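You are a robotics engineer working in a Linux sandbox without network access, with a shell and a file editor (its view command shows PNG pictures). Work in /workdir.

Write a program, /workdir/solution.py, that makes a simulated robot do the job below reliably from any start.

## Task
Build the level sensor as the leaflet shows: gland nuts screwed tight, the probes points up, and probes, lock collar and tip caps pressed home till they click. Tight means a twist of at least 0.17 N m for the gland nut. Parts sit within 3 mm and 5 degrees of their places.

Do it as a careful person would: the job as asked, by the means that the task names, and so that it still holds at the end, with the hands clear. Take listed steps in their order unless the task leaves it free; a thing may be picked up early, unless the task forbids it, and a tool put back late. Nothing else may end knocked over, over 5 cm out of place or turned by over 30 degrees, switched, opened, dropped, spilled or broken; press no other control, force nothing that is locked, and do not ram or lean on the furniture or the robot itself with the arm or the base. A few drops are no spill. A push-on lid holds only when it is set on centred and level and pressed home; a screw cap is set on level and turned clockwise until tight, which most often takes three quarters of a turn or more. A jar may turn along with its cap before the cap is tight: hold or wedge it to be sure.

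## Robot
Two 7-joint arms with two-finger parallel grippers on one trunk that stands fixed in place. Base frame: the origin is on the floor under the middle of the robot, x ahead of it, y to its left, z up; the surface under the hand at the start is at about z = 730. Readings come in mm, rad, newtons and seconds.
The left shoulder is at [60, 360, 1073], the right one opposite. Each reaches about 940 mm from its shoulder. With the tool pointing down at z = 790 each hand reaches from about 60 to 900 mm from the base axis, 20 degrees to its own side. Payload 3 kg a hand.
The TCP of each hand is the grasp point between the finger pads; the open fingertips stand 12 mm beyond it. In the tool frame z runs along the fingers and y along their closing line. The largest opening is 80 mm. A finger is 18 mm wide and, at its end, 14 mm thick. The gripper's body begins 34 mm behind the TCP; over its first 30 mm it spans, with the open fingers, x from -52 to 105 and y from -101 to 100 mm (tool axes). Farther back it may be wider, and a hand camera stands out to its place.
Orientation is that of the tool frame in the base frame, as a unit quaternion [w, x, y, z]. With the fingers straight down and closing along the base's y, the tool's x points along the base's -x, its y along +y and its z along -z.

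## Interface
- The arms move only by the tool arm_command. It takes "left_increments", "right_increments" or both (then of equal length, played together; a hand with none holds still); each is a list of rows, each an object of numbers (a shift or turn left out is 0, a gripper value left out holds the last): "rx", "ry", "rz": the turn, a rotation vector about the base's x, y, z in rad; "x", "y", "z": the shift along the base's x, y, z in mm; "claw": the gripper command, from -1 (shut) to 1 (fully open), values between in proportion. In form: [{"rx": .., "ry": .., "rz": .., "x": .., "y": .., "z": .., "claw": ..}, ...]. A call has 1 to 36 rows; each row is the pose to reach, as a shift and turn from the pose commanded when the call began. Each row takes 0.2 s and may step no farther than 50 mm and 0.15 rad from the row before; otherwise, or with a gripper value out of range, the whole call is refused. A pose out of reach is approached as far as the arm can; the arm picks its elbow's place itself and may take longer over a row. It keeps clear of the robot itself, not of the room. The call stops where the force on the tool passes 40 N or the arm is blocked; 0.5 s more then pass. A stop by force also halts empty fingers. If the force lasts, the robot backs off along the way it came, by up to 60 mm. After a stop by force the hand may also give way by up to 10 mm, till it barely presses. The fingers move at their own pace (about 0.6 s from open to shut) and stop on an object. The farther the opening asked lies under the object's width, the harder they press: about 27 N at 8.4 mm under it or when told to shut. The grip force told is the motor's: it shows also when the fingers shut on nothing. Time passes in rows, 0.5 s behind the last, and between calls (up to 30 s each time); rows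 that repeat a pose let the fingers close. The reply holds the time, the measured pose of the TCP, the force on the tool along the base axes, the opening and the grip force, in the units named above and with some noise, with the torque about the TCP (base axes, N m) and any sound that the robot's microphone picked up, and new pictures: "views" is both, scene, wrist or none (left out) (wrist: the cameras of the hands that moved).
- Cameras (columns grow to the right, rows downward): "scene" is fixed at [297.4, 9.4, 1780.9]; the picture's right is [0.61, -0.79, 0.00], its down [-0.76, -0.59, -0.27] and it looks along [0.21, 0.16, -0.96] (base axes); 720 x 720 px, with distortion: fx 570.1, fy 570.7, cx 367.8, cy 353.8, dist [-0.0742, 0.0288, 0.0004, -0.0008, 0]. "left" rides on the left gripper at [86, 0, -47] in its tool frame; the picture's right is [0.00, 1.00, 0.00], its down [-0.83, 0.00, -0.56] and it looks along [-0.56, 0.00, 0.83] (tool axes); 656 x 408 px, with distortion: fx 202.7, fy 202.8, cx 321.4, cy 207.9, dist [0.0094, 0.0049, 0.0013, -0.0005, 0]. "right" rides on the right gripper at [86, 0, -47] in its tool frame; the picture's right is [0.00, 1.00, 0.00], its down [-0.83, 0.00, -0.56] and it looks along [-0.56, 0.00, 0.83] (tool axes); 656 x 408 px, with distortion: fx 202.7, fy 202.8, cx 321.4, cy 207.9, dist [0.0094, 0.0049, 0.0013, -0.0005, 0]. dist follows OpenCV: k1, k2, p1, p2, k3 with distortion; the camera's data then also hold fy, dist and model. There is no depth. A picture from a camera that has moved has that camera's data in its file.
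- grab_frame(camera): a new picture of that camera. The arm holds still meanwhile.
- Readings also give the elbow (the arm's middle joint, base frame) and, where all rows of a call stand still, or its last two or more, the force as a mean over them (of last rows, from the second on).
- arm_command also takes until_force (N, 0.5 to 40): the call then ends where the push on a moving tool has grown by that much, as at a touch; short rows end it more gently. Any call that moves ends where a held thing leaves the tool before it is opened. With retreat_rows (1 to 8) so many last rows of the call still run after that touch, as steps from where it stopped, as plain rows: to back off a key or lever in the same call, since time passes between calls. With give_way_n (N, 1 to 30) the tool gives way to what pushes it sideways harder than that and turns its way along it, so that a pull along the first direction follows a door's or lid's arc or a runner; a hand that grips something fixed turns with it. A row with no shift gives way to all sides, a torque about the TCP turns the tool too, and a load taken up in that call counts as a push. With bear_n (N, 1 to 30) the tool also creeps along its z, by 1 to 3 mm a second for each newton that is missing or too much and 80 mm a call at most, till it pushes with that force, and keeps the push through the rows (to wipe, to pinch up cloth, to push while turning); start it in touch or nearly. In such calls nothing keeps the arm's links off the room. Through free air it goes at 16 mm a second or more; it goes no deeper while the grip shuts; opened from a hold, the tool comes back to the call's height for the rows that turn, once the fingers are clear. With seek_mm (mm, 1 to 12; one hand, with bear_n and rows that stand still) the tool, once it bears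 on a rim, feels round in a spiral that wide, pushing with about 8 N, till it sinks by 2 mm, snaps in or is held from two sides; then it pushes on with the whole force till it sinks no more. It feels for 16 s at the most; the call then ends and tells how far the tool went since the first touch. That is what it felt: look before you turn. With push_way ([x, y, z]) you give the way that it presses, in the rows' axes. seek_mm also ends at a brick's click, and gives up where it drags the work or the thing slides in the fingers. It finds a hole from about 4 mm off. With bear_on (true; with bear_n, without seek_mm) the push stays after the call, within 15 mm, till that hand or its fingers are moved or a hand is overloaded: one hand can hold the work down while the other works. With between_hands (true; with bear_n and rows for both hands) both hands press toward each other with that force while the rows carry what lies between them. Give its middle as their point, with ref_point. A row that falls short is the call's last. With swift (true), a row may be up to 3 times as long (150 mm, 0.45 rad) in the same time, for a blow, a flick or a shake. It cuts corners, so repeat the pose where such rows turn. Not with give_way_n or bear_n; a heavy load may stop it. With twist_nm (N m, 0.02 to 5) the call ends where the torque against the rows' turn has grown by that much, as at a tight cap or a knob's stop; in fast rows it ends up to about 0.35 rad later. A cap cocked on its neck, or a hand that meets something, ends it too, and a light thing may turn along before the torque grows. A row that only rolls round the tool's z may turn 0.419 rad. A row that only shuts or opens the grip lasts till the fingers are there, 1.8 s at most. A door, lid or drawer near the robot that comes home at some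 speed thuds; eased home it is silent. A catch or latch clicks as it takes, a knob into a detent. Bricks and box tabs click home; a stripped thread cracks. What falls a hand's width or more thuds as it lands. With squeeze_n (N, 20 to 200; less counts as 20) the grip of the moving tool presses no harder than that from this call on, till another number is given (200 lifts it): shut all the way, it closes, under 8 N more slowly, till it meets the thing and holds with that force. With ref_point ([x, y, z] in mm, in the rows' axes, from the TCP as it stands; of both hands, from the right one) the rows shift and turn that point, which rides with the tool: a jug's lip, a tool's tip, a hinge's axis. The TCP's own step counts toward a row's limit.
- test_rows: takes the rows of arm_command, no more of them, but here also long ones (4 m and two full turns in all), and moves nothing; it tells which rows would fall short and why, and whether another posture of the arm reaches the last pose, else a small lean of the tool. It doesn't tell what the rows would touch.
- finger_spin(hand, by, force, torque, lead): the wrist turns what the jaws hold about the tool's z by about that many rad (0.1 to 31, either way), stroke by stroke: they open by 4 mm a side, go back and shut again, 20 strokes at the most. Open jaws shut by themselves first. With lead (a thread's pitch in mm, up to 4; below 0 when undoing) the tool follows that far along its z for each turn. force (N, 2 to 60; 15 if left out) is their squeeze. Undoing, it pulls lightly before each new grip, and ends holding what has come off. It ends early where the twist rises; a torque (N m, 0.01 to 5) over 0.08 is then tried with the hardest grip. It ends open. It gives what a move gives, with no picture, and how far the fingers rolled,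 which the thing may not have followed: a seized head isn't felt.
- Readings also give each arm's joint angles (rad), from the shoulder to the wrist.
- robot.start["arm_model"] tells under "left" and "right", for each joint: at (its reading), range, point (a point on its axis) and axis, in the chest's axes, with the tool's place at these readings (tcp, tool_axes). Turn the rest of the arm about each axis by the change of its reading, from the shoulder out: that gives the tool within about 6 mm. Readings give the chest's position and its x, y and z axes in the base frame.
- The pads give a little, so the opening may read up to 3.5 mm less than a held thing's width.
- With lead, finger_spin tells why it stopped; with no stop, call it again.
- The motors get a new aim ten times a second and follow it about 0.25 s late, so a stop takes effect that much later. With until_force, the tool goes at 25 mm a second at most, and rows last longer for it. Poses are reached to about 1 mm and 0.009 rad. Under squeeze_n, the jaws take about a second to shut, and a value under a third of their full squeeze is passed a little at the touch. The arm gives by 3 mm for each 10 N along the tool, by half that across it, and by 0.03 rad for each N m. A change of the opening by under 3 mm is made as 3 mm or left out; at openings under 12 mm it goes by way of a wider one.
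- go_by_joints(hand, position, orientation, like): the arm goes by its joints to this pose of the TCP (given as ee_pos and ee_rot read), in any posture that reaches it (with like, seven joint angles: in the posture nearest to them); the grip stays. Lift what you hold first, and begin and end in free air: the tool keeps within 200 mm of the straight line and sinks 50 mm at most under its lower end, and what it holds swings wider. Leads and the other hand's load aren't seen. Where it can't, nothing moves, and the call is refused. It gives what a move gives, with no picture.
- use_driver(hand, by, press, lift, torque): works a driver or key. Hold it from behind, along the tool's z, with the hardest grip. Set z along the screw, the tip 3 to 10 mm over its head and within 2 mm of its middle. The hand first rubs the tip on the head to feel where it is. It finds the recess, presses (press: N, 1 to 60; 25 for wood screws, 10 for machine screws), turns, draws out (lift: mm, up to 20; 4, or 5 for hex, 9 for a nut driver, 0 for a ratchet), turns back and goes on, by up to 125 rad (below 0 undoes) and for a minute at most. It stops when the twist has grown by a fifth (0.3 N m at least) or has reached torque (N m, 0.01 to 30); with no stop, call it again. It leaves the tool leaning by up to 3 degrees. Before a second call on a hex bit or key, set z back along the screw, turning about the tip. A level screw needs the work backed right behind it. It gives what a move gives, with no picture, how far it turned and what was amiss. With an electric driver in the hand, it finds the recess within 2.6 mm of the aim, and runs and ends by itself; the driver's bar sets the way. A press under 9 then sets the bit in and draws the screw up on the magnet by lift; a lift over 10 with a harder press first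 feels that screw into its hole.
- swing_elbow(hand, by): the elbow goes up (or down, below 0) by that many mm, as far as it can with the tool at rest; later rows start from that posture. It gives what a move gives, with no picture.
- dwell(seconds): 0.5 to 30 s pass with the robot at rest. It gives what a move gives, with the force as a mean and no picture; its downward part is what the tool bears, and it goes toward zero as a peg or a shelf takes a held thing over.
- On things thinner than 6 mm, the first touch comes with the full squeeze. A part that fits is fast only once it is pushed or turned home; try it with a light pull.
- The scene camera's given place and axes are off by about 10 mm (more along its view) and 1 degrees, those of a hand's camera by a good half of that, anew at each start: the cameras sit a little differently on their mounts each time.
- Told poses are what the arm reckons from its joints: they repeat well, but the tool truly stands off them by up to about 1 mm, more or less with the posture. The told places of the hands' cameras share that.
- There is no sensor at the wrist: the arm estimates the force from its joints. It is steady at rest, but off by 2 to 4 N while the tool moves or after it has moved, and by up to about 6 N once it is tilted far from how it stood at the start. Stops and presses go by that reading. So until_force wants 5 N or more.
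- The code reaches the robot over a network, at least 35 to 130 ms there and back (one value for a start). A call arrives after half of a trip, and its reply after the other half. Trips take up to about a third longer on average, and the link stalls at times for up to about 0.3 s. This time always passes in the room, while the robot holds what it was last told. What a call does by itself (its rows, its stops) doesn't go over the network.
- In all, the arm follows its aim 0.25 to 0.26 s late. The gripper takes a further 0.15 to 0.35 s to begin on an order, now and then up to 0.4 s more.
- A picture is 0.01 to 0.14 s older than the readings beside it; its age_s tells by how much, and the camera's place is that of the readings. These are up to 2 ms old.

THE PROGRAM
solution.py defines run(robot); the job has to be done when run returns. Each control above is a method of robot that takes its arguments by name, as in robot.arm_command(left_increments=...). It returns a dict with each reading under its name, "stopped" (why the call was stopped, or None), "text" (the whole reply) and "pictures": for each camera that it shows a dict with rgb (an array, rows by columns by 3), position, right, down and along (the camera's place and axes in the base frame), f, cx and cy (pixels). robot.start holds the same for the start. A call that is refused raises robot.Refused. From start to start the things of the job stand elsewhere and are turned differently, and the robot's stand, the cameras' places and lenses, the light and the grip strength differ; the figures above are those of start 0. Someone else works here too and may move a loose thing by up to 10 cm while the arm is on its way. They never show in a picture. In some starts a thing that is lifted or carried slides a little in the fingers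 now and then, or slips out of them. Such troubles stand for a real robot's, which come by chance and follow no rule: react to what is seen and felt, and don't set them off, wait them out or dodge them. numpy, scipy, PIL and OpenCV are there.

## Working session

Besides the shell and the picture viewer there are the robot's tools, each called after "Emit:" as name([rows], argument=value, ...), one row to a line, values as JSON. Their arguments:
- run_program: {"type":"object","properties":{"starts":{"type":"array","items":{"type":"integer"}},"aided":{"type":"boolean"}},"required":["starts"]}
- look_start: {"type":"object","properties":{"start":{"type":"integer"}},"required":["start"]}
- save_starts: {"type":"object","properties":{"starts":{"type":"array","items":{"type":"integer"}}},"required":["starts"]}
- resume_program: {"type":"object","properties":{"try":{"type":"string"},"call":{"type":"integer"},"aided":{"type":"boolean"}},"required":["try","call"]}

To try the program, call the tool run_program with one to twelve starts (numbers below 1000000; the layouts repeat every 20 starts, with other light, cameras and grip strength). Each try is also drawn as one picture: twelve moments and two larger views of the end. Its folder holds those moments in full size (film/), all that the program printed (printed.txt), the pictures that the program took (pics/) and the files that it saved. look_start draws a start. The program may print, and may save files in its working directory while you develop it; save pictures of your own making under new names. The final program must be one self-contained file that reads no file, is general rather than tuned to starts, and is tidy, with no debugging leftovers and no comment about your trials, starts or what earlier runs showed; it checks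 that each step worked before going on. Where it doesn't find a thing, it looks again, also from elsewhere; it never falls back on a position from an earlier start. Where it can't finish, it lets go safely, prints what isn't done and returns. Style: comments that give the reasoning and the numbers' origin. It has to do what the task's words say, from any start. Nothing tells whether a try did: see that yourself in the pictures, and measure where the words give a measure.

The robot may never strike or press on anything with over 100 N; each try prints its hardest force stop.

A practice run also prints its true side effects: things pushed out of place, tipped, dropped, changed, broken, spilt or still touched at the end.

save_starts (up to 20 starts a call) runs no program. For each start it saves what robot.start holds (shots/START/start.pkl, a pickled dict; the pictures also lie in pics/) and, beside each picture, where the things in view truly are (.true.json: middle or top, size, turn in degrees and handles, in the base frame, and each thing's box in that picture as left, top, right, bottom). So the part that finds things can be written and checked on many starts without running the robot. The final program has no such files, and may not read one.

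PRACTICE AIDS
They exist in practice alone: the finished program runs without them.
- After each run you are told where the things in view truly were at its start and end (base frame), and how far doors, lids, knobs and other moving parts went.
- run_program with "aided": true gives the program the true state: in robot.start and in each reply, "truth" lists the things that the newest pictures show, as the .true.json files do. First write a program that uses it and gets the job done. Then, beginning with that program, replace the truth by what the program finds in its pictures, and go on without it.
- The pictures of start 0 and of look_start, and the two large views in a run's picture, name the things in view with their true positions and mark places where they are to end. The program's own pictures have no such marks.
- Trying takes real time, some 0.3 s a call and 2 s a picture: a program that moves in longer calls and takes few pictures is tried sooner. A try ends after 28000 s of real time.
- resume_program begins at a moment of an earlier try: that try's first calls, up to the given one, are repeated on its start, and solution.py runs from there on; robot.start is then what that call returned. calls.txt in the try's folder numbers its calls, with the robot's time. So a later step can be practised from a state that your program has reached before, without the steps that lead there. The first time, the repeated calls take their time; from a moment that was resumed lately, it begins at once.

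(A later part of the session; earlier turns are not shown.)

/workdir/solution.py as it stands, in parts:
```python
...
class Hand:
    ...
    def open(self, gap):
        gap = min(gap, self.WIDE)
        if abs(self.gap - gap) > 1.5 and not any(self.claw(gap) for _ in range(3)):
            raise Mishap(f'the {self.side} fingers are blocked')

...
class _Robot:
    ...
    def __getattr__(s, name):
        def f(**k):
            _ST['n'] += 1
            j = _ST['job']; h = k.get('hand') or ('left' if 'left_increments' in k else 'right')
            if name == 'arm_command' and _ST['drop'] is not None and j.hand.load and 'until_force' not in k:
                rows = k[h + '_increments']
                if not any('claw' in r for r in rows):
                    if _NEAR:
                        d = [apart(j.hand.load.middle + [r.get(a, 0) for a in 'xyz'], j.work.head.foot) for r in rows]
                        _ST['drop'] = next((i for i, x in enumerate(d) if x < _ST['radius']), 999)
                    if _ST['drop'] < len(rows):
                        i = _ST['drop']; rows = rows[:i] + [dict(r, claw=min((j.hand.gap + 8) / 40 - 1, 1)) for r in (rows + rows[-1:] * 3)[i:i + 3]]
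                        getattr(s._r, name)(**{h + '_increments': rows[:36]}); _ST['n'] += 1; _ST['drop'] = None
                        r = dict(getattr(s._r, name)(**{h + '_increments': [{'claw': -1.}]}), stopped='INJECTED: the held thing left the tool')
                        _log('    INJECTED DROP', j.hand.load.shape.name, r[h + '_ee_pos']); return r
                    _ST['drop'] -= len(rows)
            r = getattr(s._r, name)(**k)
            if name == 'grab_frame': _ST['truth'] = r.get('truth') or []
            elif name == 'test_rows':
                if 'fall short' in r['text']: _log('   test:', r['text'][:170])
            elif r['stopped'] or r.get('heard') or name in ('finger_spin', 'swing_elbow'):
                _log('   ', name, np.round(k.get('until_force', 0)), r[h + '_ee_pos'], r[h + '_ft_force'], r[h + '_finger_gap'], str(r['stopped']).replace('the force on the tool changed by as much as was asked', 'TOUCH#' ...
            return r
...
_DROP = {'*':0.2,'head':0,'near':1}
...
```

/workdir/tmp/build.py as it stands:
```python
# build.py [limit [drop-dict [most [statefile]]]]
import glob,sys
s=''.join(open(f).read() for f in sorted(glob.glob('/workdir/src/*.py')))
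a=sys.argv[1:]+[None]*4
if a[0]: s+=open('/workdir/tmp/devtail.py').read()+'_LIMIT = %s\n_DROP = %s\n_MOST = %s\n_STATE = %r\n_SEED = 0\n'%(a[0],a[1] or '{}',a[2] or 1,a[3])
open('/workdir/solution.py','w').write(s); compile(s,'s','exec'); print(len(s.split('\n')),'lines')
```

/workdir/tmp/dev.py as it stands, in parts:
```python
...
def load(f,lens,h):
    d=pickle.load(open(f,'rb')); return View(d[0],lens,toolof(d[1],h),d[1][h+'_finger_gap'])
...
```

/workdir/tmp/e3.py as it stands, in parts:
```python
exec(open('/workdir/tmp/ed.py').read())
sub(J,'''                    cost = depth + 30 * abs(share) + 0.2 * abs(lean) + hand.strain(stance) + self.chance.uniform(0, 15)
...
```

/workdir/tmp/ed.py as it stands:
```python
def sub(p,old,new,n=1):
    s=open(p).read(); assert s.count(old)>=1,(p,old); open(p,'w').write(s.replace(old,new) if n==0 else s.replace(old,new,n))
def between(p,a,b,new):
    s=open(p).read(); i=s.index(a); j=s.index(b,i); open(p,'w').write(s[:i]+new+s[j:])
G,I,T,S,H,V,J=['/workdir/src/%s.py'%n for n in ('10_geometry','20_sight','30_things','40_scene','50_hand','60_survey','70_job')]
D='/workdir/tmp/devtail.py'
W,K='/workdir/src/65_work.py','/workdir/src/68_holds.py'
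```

Emit:
run_program(starts=[48,50,52,55,80,82,84,85,86,87,96,99], aided=true)

```text
start 48: the program crashed; ended at 0 s after 0 calls; force stops 0; side effects: none; picture: runs/025_start48/film.png
truly, at the start (base frame, mm): sensor head middle [704.0, 288.0, 762.0], turned -144.0 degrees; flange gasket middle [593.0, 565.0, 753.0], turned -90.0 degrees; mounting plate middle [665.0, 565.0, 753.0], turned -90.0 degrees; yellow sleeve middle [745.0, -90.0, 800.0], turned -90.0 degrees; red sleeve middle [745.0, -145.0, 800.0], turned -90.0 degrees; green sleeve middle [745.0, -35.0, 800.0], turned -90.0 degrees; spacer bar middle [675.0, -15.0, 755.0], turned -90.0 degrees; gland nut middle [562.0, 82.0, 743.0], turned 33.0 degrees; ground probe middle [739.0, 650.0, 842.0], turned -90.0 degrees; tip cap middle [556.0, -82.0, 745.0], turned -140.0 degrees; gland nut middle [623.0, 94.0, 739.0], turned -60.0 degrees; ground probe middle [739.0, 600.0, 842.0], turned -90.0 degrees; tip cap middle [628.0, -37.0, 745.0], turned 119.0 degrees; gland nut middle [514.0, -45.0, 743.0], turned -162.0 degrees; ground probe middle [739.0, 550.0, 842.0], turned -90.0 degrees; tip cap middle [806.0, -52.0, 736.0], turned 6.0 degrees
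truly, at the end (base frame, mm): sensor head middle [704.0, 288.0, 762.0], turned -144.0 degrees; flange gasket middle [593.0, 565.0, 753.0], turned -90.0 degrees; mounting plate middle [665.0, 565.0, 753.0], turned -90.0 degrees; yellow sleeve middle [745.0, -90.0, 800.0], turned -90.0 degrees; red sleeve middle [745.0, -145.0, 800.0], turned -90.0 degrees; green sleeve middle [745.0, -35.0, 800.0], turned -90.0 degrees; spacer bar middle [675.0, -15.0, 755.0], turned -90.0 degrees; gland nut middle [562.0, 82.0, 743.0], turned 33.0 degrees; ground probe middle [739.0, 650.0, 842.0], turned -90.0 degrees; tip cap middle [556.0, -82.0, 745.0], turned -140.0 degrees; gland nut middle [623.0, 94.0, 739.0], turned -60.0 degrees; ground probe middle [739.0, 600.0, 842.0], turned -90.0 degrees; tip cap middle [628.0, -37.0, 745.0], turned 119.0 degrees; gland nut middle [514.0, -45.0, 743.0], turned -162.0 degrees; ground probe middle [739.0, 550.0, 842.0], turned -90.0 degrees; tip cap middle [806.0, -52.0, 736.0], turned 6.0 degrees
Traceback (most recent call last):
  File "solution.py", line 2203, in <module>
    _NEAR = _DROP.get('near')
            ^^^^^
NameError: name '_DROP' is not defined

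start 50: the program crashed; ended at 0 s after 0 calls; force stops 0; side effects: none; picture: runs/025_start50/film.png
truly, at the start (base frame, mm): sensor head middle [565.0, 301.0, 762.0], turned 53.0 degrees; flange gasket middle [449.0, 565.0, 753.0], turned -90.0 degrees; mounting plate middle [521.0, 565.0, 753.0], turned -90.0 degrees; yellow sleeve middle [595.0, -90.0, 800.0], turned -90.0 degrees; red sleeve middle [595.0, -145.0, 800.0], turned -90.0 degrees; green sleeve middle [595.0, -35.0, 800.0], turned -90.0 degrees; spacer bar middle [525.0, -15.0, 755.0], turned -90.0 degrees; gland nut middle [463.0, 80.0, 744.0], turned 96.0 degrees; ground probe middle [595.0, 649.0, 842.0], turned -90.0 degrees; tip cap middle [627.0, -109.0, 745.0], turned 32.0 degrees; gland nut middle [418.0, 88.0, 739.0], turned -177.0 degrees; ground probe middle [595.0, 599.0, 842.0], turned -90.0 degrees; tip cap middle [481.0, -66.0, 745.0], turned -159.0 degrees; gland nut middle [398.0, -172.0, 748.0], turned -30.0 degrees; ground probe middle [595.0, 549.0, 842.0], turned -90.0 degrees; tip cap middle [548.0, -179.0, 745.0], turned -165.0 degrees
truly, at the end (base frame, mm): sensor head middle [565.0, 301.0, 762.0], turned 53.0 degrees; flange gasket middle [449.0, 565.0, 753.0], turned -90.0 degrees; mounting plate middle [521.0, 565.0, 753.0], turned -90.0 degrees; yellow sleeve middle [595.0, -90.0, 800.0], turned -90.0 degrees; red sleeve middle [595.0, -145.0, 800.0], turned -90.0 degrees; green sleeve middle [595.0, -35.0, 800.0], turned -90.0 degrees; spacer bar middle [525.0, -15.0, 755.0], turned -90.0 degrees; gland nut middle [463.0, 80.0, 744.0], turned 96.0 degrees; ground probe middle [595.0, 649.0, 842.0], turned -90.0 degrees; tip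 cap middle [627.0, -109.0, 745.0], turned 32.0 degrees; gland nut middle [418.0, 88.0, 739.0], turned -177.0 degrees; ground probe middle [595.0, 599.0, 842.0], turned -90.0 degrees; tip cap middle [481.0, -66.0, 745.0], turned -159.0 degrees; gland nut middle [398.0, -172.0, 748.0], turned -30.0 degrees; ground probe middle [595.0, 549.0, 842.0], turned -90.0 degrees; tip cap middle [548.0, -179.0, 745.0], turned -165.0 degrees
Traceback (most recent call last):
  File "solution.py", line 2203, in <module>
    _NEAR = _DROP.get('near')
            ^^^^^
NameError: name '_DROP' is not defined

start 52: the program crashed; ended at 0 s after 0 calls; force stops 0; side effects: none; picture: runs/025_start52/film.png
truly, at the start (base frame, mm): sensor head middle [572.0, 372.0, 762.0], turned -57.0 degrees; flange gasket middle [443.0, 615.0, 753.0], turned -90.0 degrees; mounting plate middle [515.0, 615.0, 753.0], turned -90.0 degrees; yellow sleeve middle [595.0, -40.0, 800.0], turned -90.0 degrees; red sleeve middle [595.0, -95.0, 800.0], turned -90.0 degrees; green sleeve middle [595.0, 15.0, 800.0], turned -90.0 degrees; spacer bar middle [525.0, 35.0, 755.0], turned -90.0 degrees; gland nut middle [402.0, 129.0, 744.0], turned 145.0 degrees; ground probe middle [590.0, 700.0, 842.0], turned -90.0 degrees; tip cap middle [495.0, -47.0, 745.0], turned -15.0 degrees; gland nut middle [452.0, 143.0, 739.0], turned -135.0 degrees; ground probe middle [590.0, 650.0, 842.0], turned -90.0 degrees; tip cap middle [387.0, -57.0, 745.0], turned -30.0 degrees; gland nut middle [644.0, -126.0, 744.0], turned -166.0 degrees; ground probe middle [590.0, 600.0, 842.0], turned -90.0 degrees; tip cap middle [645.0, -76.0, 736.0], turned 24.0 degrees
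truly, at the end (base frame, mm): sensor head middle [572.0, 372.0, 762.0], turned -57.0 degrees; flange gasket middle [443.0, 615.0, 753.0], turned -90.0 degrees; mounting plate middle [515.0, 615.0, 753.0], turned -90.0 degrees; yellow sleeve middle [595.0, -40.0, 800.0], turned -90.0 degrees; red sleeve middle [595.0, -95.0, 800.0], turned -90.0 degrees; green sleeve middle [595.0, 15.0, 800.0], turned -90.0 degrees; spacer bar middle [525.0, 35.0, 755.0], turned -90.0 degrees; gland nut middle [402.0, 129.0, 744.0], turned 145.0 degrees; ground probe middle [590.0, 700.0, 842.0], turned -90.0 degrees; tip cap middle [495.0, -47.0, 745.0], turned -15.0 degrees; gland nut middle [452.0, 143.0, 739.0], turned -135.0 degrees; ground probe middle [590.0, 650.0, 842.0], turned -90.0 degrees; tip cap middle [387.0, -57.0, 745.0], turned -30.0 degrees; gland nut middle [644.0, -126.0, 744.0], turned -166.0 degrees; ground probe middle [590.0, 600.0, 842.0], turned -90.0 degrees; tip cap middle [645.0, -76.0, 736.0], turned 24.0 degrees
Traceback (most recent call last):
  File "solution.py", line 2203, in <module>
    _NEAR = _DROP.get('near')
            ^^^^^
NameError: name '_DROP' is not defined

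start 55: the program crashed; ended at 0 s after 0 calls; force stops 0; side effects: none; picture: runs/025_start55/film.png
truly, at the start (base frame, mm): sensor head middle [648.0, 229.0, 762.0], turned 40.0 degrees; flange gasket middle [543.0, 465.0, 753.0], turned -90.0 degrees; mounting plate middle [615.0, 465.0, 753.0], turned -90.0 degrees; yellow sleeve middle [695.0, -190.0, 800.0], turned -90.0 degrees; red sleeve middle [695.0, -245.0, 800.0], turned -90.0 degrees; green sleeve middle [695.0, -135.0, 800.0], turned -90.0 degrees; spacer bar middle [625.0, -115.0, 755.0], turned -90.0 degrees; gland nut middle [456.0, -41.0, 739.0], turned 98.0 degrees; ground probe middle [689.0, 550.0, 842.0], turned -90.0 degrees; tip cap middle [589.0, -217.0, 745.0], turned 17.0 degrees; gland nut middle [734.0, -134.0, 748.0], turned 23.0 degrees; ground probe middle [689.0, 500.0, 842.0], turned -90.0 degrees; tip cap middle [754.0, -208.0, 736.0], turned 13.0 degrees; gland nut middle [491.0, -173.0, 748.0], turned -15.0 degrees; ground probe middle [689.0, 450.0, 842.0], turned -90.0 degrees; tip cap middle [622.0, -235.0, 745.0], turned -56.0 degrees
truly, at the end (base frame, mm): sensor head middle [648.0, 229.0, 762.0], turned 40.0 degrees; flange gasket middle [543.0, 465.0, 753.0], turned -90.0 degrees; mounting plate middle [615.0, 465.0, 753.0], turned -90.0 degrees; yellow sleeve middle [695.0, -190.0, 800.0], turned -90.0 degrees; red sleeve middle [695.0, -245.0, 800.0], turned -90.0 degrees; green sleeve middle [695.0, -135.0, 800.0], turned -90.0 degrees; spacer bar middle [625.0, -115.0, 755.0], turned -90.0 degrees; gland nut middle [456.0, -41.0, 739.0], turned 98.0 degrees; ground probe middle [689.0, 550.0, 842.0], turned -90.0 degrees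; tip cap middle [589.0, -217.0, 745.0], turned 17.0 degrees; gland nut middle [734.0, -134.0, 748.0], turned 23.0 degrees; ground probe middle [689.0, 500.0, 842.0], turned -90.0 degrees; tip cap middle [754.0, -208.0, 736.0], turned 13.0 degrees; gland nut middle [491.0, -173.0, 748.0], turned -15.0 degrees; ground probe middle [689.0, 450.0, 842.0], turned -90.0 degrees; tip cap middle [622.0, -235.0, 745.0], turned -56.0 degrees
Traceback (most recent call last):
  File "solution.py", line 2203, in <module>
    _NEAR = _DROP.get('near')
            ^^^^^
NameError: name '_DROP' is not defined

start 80: the program crashed; ended at 0 s after 0 calls; force stops 0; side effects: none; picture: runs/025_start80/film.png
truly, at the start (base frame, mm): sensor head middle [614.0, 274.0, 762.0], turned -13.0 degrees; flange gasket middle [491.0, 619.0, 753.0], turned -92.0 degrees; mounting plate middle [563.0, 617.0, 753.0], turned -92.0 degrees; yellow sleeve middle [645.0, -40.0, 800.0], turned -90.0 degrees; red sleeve middle [645.0, -95.0, 800.0], turned -90.0 degrees; green sleeve middle [645.0, 15.0, 800.0], turned -90.0 degrees; spacer bar middle [575.0, 35.0, 755.0], turned -90.0 degrees; gland nut middle [528.0, 70.0, 748.0], turned 132.0 degrees; ground probe middle [640.0, 699.0, 842.0], turned -92.0 degrees; tip cap middle [483.0, -65.0, 750.0], turned -90.0 degrees; gland nut middle [728.0, 63.0, 739.0], turned -113.0 degrees; ground probe middle [639.0, 649.0, 842.0], turned -92.0 degrees; tip cap middle [473.0, -143.0, 736.0], turned -89.0 degrees; gland nut middle [702.0, -39.0, 742.0], turned -87.0 degrees; ground probe middle [637.0, 599.0, 842.0], turned -92.0 degrees; tip cap middle [612.0, -118.0, 745.0], turned 35.0 degrees
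truly, at the end (base frame, mm): sensor head middle [614.0, 274.0, 762.0], turned -13.0 degrees; flange gasket middle [491.0, 619.0, 753.0], turned -92.0 degrees; mounting plate middle [563.0, 617.0, 753.0], turned -92.0 degrees; yellow sleeve middle [645.0, -40.0, 800.0], turned -90.0 degrees; red sleeve middle [645.0, -95.0, 800.0], turned -90.0 degrees; green sleeve middle [645.0, 15.0, 800.0], turned -90.0 degrees; spacer bar middle [575.0, 35.0, 755.0], turned -90.0 degrees; gland nut middle [528.0, 70.0, 748.0], turned 132.0 degrees; ground probe middle [640.0, 699.0, 842.0], turned -92.0 degrees; tip cap middle [483.0, -65.0, 750.0], turned -90.0 degrees; gland nut middle [728.0, 63.0, 739.0], turned -113.0 degrees; ground probe middle [639.0, 649.0, 842.0], turned -92.0 degrees; tip cap middle [473.0, -143.0, 736.0], turned -89.0 degrees; gland nut middle [702.0, -39.0, 742.0], turned -87.0 degrees; ground probe middle [637.0, 599.0, 842.0], turned -92.0 degrees; tip cap middle [612.0, -118.0, 745.0], turned 35.0 degrees
Traceback (most recent call last):
  File "solution.py", line 2203, in <module>
    _NEAR = _DROP.get('near')
            ^^^^^
NameError: name '_DROP' is not defined

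start 82: the program crashed; ended at 0 s after 0 calls; force stops 0; side effects: none; picture: runs/025_start82/film.png
truly, at the start (base frame, mm): sensor head middle [574.0, 221.0, 762.0], turned 107.0 degrees; flange gasket middle [493.0, 565.0, 753.0], turned -90.0 degrees; mounting plate middle [565.0, 565.0, 753.0], turned -90.0 degrees; yellow sleeve middle [645.0, -90.0, 800.0], turned -90.0 degrees; red sleeve middle [645.0, -145.0, 800.0], turned -90.0 degrees; green sleeve middle [645.0, -35.0, 800.0], turned -90.0 degrees; spacer bar middle [575.0, -15.0, 755.0], turned -90.0 degrees; gland nut middle [657.0, 35.0, 748.0], turned 75.0 degrees; ground probe middle [639.0, 650.0, 842.0], turned -90.0 degrees; tip cap middle [527.0, -118.0, 745.0], turned -25.0 degrees; gland nut middle [491.0, 16.0, 748.0], turned -109.0 degrees; ground probe middle [639.0, 600.0, 842.0], turned -90.0 degrees; tip cap middle [521.0, -188.0, 740.0], turned -84.0 degrees; gland nut middle [700.0, -146.0, 742.0], turned 94.0 degrees; ground probe middle [639.0, 550.0, 842.0], turned -90.0 degrees; tip cap middle [465.0, -65.0, 745.0], turned 7.0 degrees
truly, at the end (base frame, mm): sensor head middle [574.0, 221.0, 762.0], turned 107.0 degrees; flange gasket middle [493.0, 565.0, 753.0], turned -90.0 degrees; mounting plate middle [565.0, 565.0, 753.0], turned -90.0 degrees; yellow sleeve middle [645.0, -90.0, 800.0], turned -90.0 degrees; red sleeve middle [645.0, -145.0, 800.0], turned -90.0 degrees; green sleeve middle [645.0, -35.0, 800.0], turned -90.0 degrees; spacer bar middle [575.0, -15.0, 755.0], turned -90.0 degrees; gland nut middle [657.0, 35.0, 748.0], turned 75.0 degrees; ground probe middle [639.0, 650.0, 842.0], turned -90.0 degrees; tip cap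 middle [527.0, -118.0, 745.0], turned -25.0 degrees; gland nut middle [491.0, 16.0, 748.0], turned -109.0 degrees; ground probe middle [639.0, 600.0, 842.0], turned -90.0 degrees; tip cap middle [521.0, -188.0, 740.0], turned -84.0 degrees; gland nut middle [700.0, -146.0, 742.0], turned 94.0 degrees; ground probe middle [639.0, 550.0, 842.0], turned -90.0 degrees; tip cap middle [465.0, -65.0, 745.0], turned 7.0 degrees
Traceback (most recent call last):
  File "solution.py", line 2203, in <module>
    _NEAR = _DROP.get('near')
            ^^^^^
NameError: name '_DROP' is not defined

start 84: the program crashed; ended at 0 s after 0 calls; force stops 0; side effects: none; picture: runs/025_start84/film.png
truly, at the start (base frame, mm): sensor head middle [625.0, 44.0, 762.0], turned 172.0 degrees; flange gasket middle [493.0, 415.0, 753.0], turned -90.0 degrees; mounting plate middle [565.0, 415.0, 753.0], turned -90.0 degrees; yellow sleeve middle [645.0, -240.0, 800.0], turned -90.0 degrees; red sleeve middle [645.0, -295.0, 800.0], turned -90.0 degrees; green sleeve middle [645.0, -185.0, 800.0], turned -90.0 degrees; spacer bar middle [575.0, -165.0, 755.0], turned -90.0 degrees; gland nut middle [521.0, -56.0, 739.0], turned -13.0 degrees; ground probe middle [639.0, 500.0, 842.0], turned -90.0 degrees; tip cap middle [512.0, -260.0, 745.0], turned -56.0 degrees; gland nut middle [416.0, -162.0, 744.0], turned 76.0 degrees; ground probe middle [639.0, 450.0, 842.0], turned -90.0 degrees; tip cap middle [430.0, -249.0, 745.0], turned -107.0 degrees; gland nut middle [586.0, -311.0, 748.0], turned -85.0 degrees; ground probe middle [639.0, 400.0, 842.0], turned -90.0 degrees; tip cap middle [628.0, -343.0, 736.0], turned -87.0 degrees
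truly, at the end (base frame, mm): sensor head middle [625.0, 44.0, 762.0], turned 172.0 degrees; flange gasket middle [493.0, 415.0, 753.0], turned -90.0 degrees; mounting plate middle [565.0, 415.0, 753.0], turned -90.0 degrees; yellow sleeve middle [645.0, -240.0, 800.0], turned -90.0 degrees; red sleeve middle [645.0, -295.0, 800.0], turned -90.0 degrees; green sleeve middle [645.0, -185.0, 800.0], turned -90.0 degrees; spacer bar middle [575.0, -165.0, 755.0], turned -90.0 degrees; gland nut middle [521.0, -56.0, 739.0], turned -13.0 degrees; ground probe middle [639.0, 500.0, 842.0], turned -90.0 degrees; tip cap middle [512.0, -260.0, 745.0], turned -56.0 degrees; gland nut middle [416.0, -162.0, 744.0], turned 76.0 degrees; ground probe middle [639.0, 450.0, 842.0], turned -90.0 degrees; tip cap middle [430.0, -249.0, 745.0], turned -107.0 degrees; gland nut middle [586.0, -311.0, 748.0], turned -85.0 degrees; ground probe middle [639.0, 400.0, 842.0], turned -90.0 degrees; tip cap middle [628.0, -343.0, 736.0], turned -87.0 degrees
Traceback (most recent call last):
  File "solution.py", line 2203, in <module>
    _NEAR = _DROP.get('near')
            ^^^^^
NameError: name '_DROP' is not defined

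start 85: the program crashed; ended at 0 s after 0 calls; force stops 0; side effects: none; picture: runs/025_start85/film.png
truly, at the start (base frame, mm): sensor head middle [632.0, 216.0, 762.0], turned 162.0 degrees; flange gasket middle [543.0, 565.0, 753.0], turned -90.0 degrees; mounting plate middle [615.0, 565.0, 753.0], turned -90.0 degrees; yellow sleeve middle [695.0, -90.0, 800.0], turned -90.0 degrees; red sleeve middle [695.0, -145.0, 800.0], turned -90.0 degrees; green sleeve middle [695.0, -35.0, 800.0], turned -90.0 degrees; spacer bar middle [625.0, -15.0, 755.0], turned -90.0 degrees; gland nut middle [759.0, 3.0, 739.0], turned 49.0 degrees; ground probe middle [689.0, 650.0, 842.0], turned -90.0 degrees; tip cap middle [533.0, -115.0, 750.0], turned -90.0 degrees; gland nut middle [575.0, 18.0, 748.0], turned 45.0 degrees; ground probe middle [689.0, 600.0, 842.0], turned -90.0 degrees; tip cap middle [634.0, -157.0, 745.0], turned -90.0 degrees; gland nut middle [487.0, -143.0, 748.0], turned -5.0 degrees; ground probe middle [689.0, 550.0, 842.0], turned -90.0 degrees; tip cap middle [486.0, -56.0, 745.0], turned 92.0 degrees
truly, at the end (base frame, mm): sensor head middle [632.0, 216.0, 762.0], turned 162.0 degrees; flange gasket middle [543.0, 565.0, 753.0], turned -90.0 degrees; mounting plate middle [615.0, 565.0, 753.0], turned -90.0 degrees; yellow sleeve middle [695.0, -90.0, 800.0], turned -90.0 degrees; red sleeve middle [695.0, -145.0, 800.0], turned -90.0 degrees; green sleeve middle [695.0, -35.0, 800.0], turned -90.0 degrees; spacer bar middle [625.0, -15.0, 755.0], turned -90.0 degrees; gland nut middle [759.0, 3.0, 739.0], turned 49.0 degrees; ground probe middle [689.0, 650.0, 842.0], turned -90.0 degrees; tip cap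 middle [533.0, -115.0, 750.0], turned -90.0 degrees; gland nut middle [575.0, 18.0, 748.0], turned 45.0 degrees; ground probe middle [689.0, 600.0, 842.0], turned -90.0 degrees; tip cap middle [634.0, -157.0, 745.0], turned -90.0 degrees; gland nut middle [487.0, -143.0, 748.0], turned -5.0 degrees; ground probe middle [689.0, 550.0, 842.0], turned -90.0 degrees; tip cap middle [486.0, -56.0, 745.0], turned 92.0 degrees
Traceback (most recent call last):
  File "solution.py", line 2203, in <module>
    _NEAR = _DROP.get('near')
            ^^^^^
NameError: name '_DROP' is not defined

start 86: the program crashed; ended at 0 s after 0 calls; force stops 0; side effects: none; picture: runs/025_start86/film.png
truly, at the start (base frame, mm): sensor head middle [410.0, 139.0, 762.0], turned 84.0 degrees; flange gasket middle [393.0, 465.0, 753.0], turned -90.0 degrees; mounting plate middle [465.0, 465.0, 753.0], turned -90.0 degrees; yellow sleeve middle [545.0, -190.0, 800.0], turned -90.0 degrees; red sleeve middle [545.0, -245.0, 800.0], turned -90.0 degrees; green sleeve middle [545.0, -135.0, 800.0], turned -90.0 degrees; spacer bar middle [475.0, -115.0, 755.0], turned -90.0 degrees; gland nut middle [637.0, -41.0, 739.0], turned 3.0 degrees; ground probe middle [540.0, 550.0, 842.0], turned -90.0 degrees; tip cap middle [363.0, -220.0, 745.0], turned -149.0 degrees; gland nut middle [307.0, -91.0, 739.0], turned 115.0 degrees; ground probe middle [539.0, 500.0, 842.0], turned -90.0 degrees; tip cap middle [480.0, -269.0, 745.0], turned 59.0 degrees; gland nut middle [328.0, -252.0, 748.0], turned -90.0 degrees; ground probe middle [540.0, 450.0, 842.0], turned -90.0 degrees; tip cap middle [514.0, -157.0, 745.0], turned 95.0 degrees
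truly, at the end (base frame, mm): sensor head middle [410.0, 139.0, 762.0], turned 84.0 degrees; flange gasket middle [393.0, 465.0, 753.0], turned -90.0 degrees; mounting plate middle [465.0, 465.0, 753.0], turned -90.0 degrees; yellow sleeve middle [545.0, -190.0, 800.0], turned -90.0 degrees; red sleeve middle [545.0, -245.0, 800.0], turned -90.0 degrees; green sleeve middle [545.0, -135.0, 800.0], turned -90.0 degrees; spacer bar middle [475.0, -115.0, 755.0], turned -90.0 degrees; gland nut middle [637.0, -41.0, 739.0], turned 3.0 degrees; ground probe middle [540.0, 550.0, 842.0], turned -90.0 degrees; tip cap middle [363.0, -220.0, 745.0], turned -149.0 degrees; gland nut middle [307.0, -91.0, 739.0], turned 115.0 degrees; ground probe middle [539.0, 500.0, 842.0], turned -90.0 degrees; tip cap middle [480.0, -269.0, 745.0], turned 59.0 degrees; gland nut middle [328.0, -252.0, 748.0], turned -90.0 degrees; ground probe middle [540.0, 450.0, 842.0], turned -90.0 degrees; tip cap middle [514.0, -157.0, 745.0], turned 95.0 degrees
Traceback (most recent call last):
  File "solution.py", line 2203, in <module>
    _NEAR = _DROP.get('near')
            ^^^^^
NameError: name '_DROP' is not defined

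start 87: the program crashed; ended at 0 s after 0 calls; force stops 0; side effects: none; picture: runs/025_start87/film.png
truly, at the start (base frame, mm): sensor head middle [510.0, 305.0, 762.0], turned 70.0 degrees; flange gasket middle [393.0, 565.0, 753.0], turned -90.0 degrees; mounting plate middle [465.0, 565.0, 753.0], turned -90.0 degrees; yellow sleeve middle [545.0, -90.0, 800.0], turned -90.0 degrees; red sleeve middle [545.0, -145.0, 800.0], turned -90.0 degrees; green sleeve middle [545.0, -35.0, 800.0], turned -90.0 degrees; spacer bar middle [475.0, -15.0, 755.0], turned -90.0 degrees; ground probe middle [540.0, 650.0, 842.0], turned -90.0 degrees; tip cap middle [354.0, -90.0, 745.0], turned -95.0 degrees; gland nut middle [624.0, -5.0, 739.0], turned -14.0 degrees; ground probe middle [539.0, 600.0, 842.0], turned -90.0 degrees; tip cap middle [507.0, -167.0, 745.0], turned 19.0 degrees; gland nut middle [344.0, -160.0, 748.0], turned 103.0 degrees; ground probe middle [540.0, 550.0, 842.0], turned -90.0 degrees; tip cap middle [574.0, -148.0, 745.0], turned -175.0 degrees; lock collar middle [435.0, -91.0, 744.0], turned 51.0 degrees
truly, at the end (base frame, mm): sensor head middle [510.0, 305.0, 762.0], turned 70.0 degrees; flange gasket middle [393.0, 565.0, 753.0], turned -90.0 degrees; mounting plate middle [465.0, 565.0, 753.0], turned -90.0 degrees; yellow sleeve middle [545.0, -90.0, 800.0], turned -90.0 degrees; red sleeve middle [545.0, -145.0, 800.0], turned -90.0 degrees; green sleeve middle [545.0, -35.0, 800.0], turned -90.0 degrees; spacer bar middle [475.0, -15.0, 755.0], turned -90.0 degrees; ground probe middle [540.0, 650.0, 842.0], turned -90.0 degrees; tip cap middle [354.0, -90.0, 745.0], turned -95.0 degrees; gland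 nut middle [624.0, -5.0, 739.0], turned -14.0 degrees; ground probe middle [539.0, 600.0, 842.0], turned -90.0 degrees; tip cap middle [507.0, -167.0, 745.0], turned 19.0 degrees; gland nut middle [344.0, -160.0, 748.0], turned 103.0 degrees; ground probe middle [540.0, 550.0, 842.0], turned -90.0 degrees; tip cap middle [574.0, -148.0, 745.0], turned -175.0 degrees; lock collar middle [435.0, -91.0, 744.0], turned 51.0 degrees
Traceback (most recent call last):
  File "solution.py", line 2203, in <module>
    _NEAR = _DROP.get('near')
            ^^^^^
NameError: name '_DROP' is not defined

start 96: the program crashed; ended at 0 s after 0 calls; force stops 0; side effects: none; picture: runs/025_start96/film.png
truly, at the start (base frame, mm): sensor head middle [655.0, 261.0, 762.0], turned 45.0 degrees; flange gasket middle [543.0, 515.0, 753.0], turned -90.0 degrees; mounting plate middle [615.0, 515.0, 753.0], turned -90.0 degrees; yellow sleeve middle [695.0, -140.0, 800.0], turned -90.0 degrees; red sleeve middle [695.0, -195.0, 800.0], turned -90.0 degrees; green sleeve middle [695.0, -85.0, 800.0], turned -90.0 degrees; spacer bar middle [625.0, -65.0, 755.0], turned -90.0 degrees; gland nut middle [558.0, -43.0, 748.0], turned 96.0 degrees; ground probe middle [689.0, 600.0, 842.0], turned -90.0 degrees; tip cap middle [541.0, -149.0, 745.0], turned 47.0 degrees; gland nut middle [719.0, -39.0, 748.0], turned -156.0 degrees; ground probe middle [689.0, 550.0, 842.0], turned -90.0 degrees; tip cap middle [527.0, -237.0, 736.0], turned -178.0 degrees; gland nut middle [727.0, -92.0, 748.0], turned 7.0 degrees; ground probe middle [689.0, 500.0, 842.0], turned -90.0 degrees; tip cap middle [624.0, -211.0, 745.0], turned 21.0 degrees
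truly, at the end (base frame, mm): sensor head middle [655.0, 261.0, 762.0], turned 45.0 degrees; flange gasket middle [543.0, 515.0, 753.0], turned -90.0 degrees; mounting plate middle [615.0, 515.0, 753.0], turned -90.0 degrees; yellow sleeve middle [695.0, -140.0, 800.0], turned -90.0 degrees; red sleeve middle [695.0, -195.0, 800.0], turned -90.0 degrees; green sleeve middle [695.0, -85.0, 800.0], turned -90.0 degrees; spacer bar middle [625.0, -65.0, 755.0], turned -90.0 degrees; gland nut middle [558.0, -43.0, 748.0], turned 96.0 degrees; ground probe middle [689.0, 600.0, 842.0], turned -90.0 degrees; tip cap middle [541.0, -149.0, 745.0], turned 47.0 degrees; gland nut middle [719.0, -39.0, 748.0], turned -156.0 degrees; ground probe middle [689.0, 550.0, 842.0], turned -90.0 degrees; tip cap middle [527.0, -237.0, 736.0], turned -178.0 degrees; gland nut middle [727.0, -92.0, 748.0], turned 7.0 degrees; ground probe middle [689.0, 500.0, 842.0], turned -90.0 degrees; tip cap middle [624.0, -211.0, 745.0], turned 21.0 degrees
Traceback (most recent call last):
  File "solution.py", line 2203, in <module>
    _NEAR = _DROP.get('near')
            ^^^^^
NameError: name '_DROP' is not defined

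start 99: the program crashed; ended at 0 s after 0 calls; force stops 0; side effects: none; picture: runs/025_start99/film.png
truly, at the start (base frame, mm): sensor head middle [618.0, 357.0, 762.0], turned 166.0 degrees; flange gasket middle [485.0, 626.0, 753.0], turned -95.0 degrees; mounting plate middle [557.0, 619.0, 753.0], turned -95.0 degrees; yellow sleeve middle [645.0, -40.0, 800.0], turned -90.0 degrees; red sleeve middle [645.0, -95.0, 800.0], turned -90.0 degrees; green sleeve middle [645.0, 15.0, 800.0], turned -90.0 degrees; spacer bar middle [575.0, 35.0, 755.0], turned -90.0 degrees; gland nut middle [464.0, 64.0, 748.0], turned -4.0 degrees; ground probe middle [639.0, 696.0, 842.0], turned -95.0 degrees; tip cap middle [547.0, -50.0, 745.0], turned -146.0 degrees; gland nut middle [720.0, 102.0, 739.0], turned 111.0 degrees; ground probe middle [635.0, 646.0, 842.0], turned -95.0 degrees; tip cap middle [437.0, -119.0, 745.0], turned -65.0 degrees; gland nut middle [505.0, -84.0, 748.0], turned 67.0 degrees; ground probe middle [630.0, 597.0, 842.0], turned -95.0 degrees; tip cap middle [557.0, -128.0, 745.0], turned 10.0 degrees
truly, at the end (base frame, mm): sensor head middle [618.0, 357.0, 762.0], turned 166.0 degrees; flange gasket middle [485.0, 626.0, 753.0], turned -95.0 degrees; mounting plate middle [557.0, 619.0, 753.0], turned -95.0 degrees; yellow sleeve middle [645.0, -40.0, 800.0], turned -90.0 degrees; red sleeve middle [645.0, -95.0, 800.0], turned -90.0 degrees; green sleeve middle [645.0, 15.0, 800.0], turned -90.0 degrees; spacer bar middle [575.0, 35.0, 755.0], turned -90.0 degrees; gland nut middle [464.0, 64.0, 748.0], turned -4.0 degrees; ground probe middle [639.0, 696.0, 842.0], turned -95.0 degrees; tip cap middle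 [547.0, -50.0, 745.0], turned -146.0 degrees; gland nut middle [720.0, 102.0, 739.0], turned 111.0 degrees; ground probe middle [635.0, 646.0, 842.0], turned -95.0 degrees; tip cap middle [437.0, -119.0, 745.0], turned -65.0 degrees; gland nut middle [505.0, -84.0, 748.0], turned 67.0 degrees; ground probe middle [630.0, 597.0, 842.0], turned -95.0 degrees; tip cap middle [557.0, -128.0, 745.0], turned 10.0 degrees
Traceback (most recent call last):
  File "solution.py", line 2203, in <module>
    _NEAR = _DROP.get('near')
            ^^^^^
NameError: name '_DROP' is not defined
```

```bash
cd /workdir && cat > tmp/e4.py <<'E'
exec(open('/workdir/tmp/ed.py').read())
sub(D,"_NEAR = _DROP.get('near')\n","")
sub(D,"if _NEAR:","if _DROP.get('near'):")
E
python tmp/e4.py; cat >> tmp/build.py <<'E'
# smoke test: import, and run as far as the first picture
import os,pickle,runpy,tempfile
os.chdir(tempfile.mkdtemp())
class Stop(BaseException): pass
class R:
    class Refused(Exception): pass
    start=pickle.load(open('/workdir/shots/0/start.pkl','rb'))
    def test_rows(s,**k): return {'text':''}
    def arm_command(s,**k): raise Stop
    grab_frame=arm_command
try: runpy.run_path('/workdir/solution.py')['run'](R())
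except Stop: print('smoke ok')
E
python tmp/build.py 17 "{'*':0.2,'head':0,'near':1}" 1 && python -m pyflakes solution.py 2>/dev/null | head; rm -rf runs/025_*
```

```text
2342 lines
smoke ok
```

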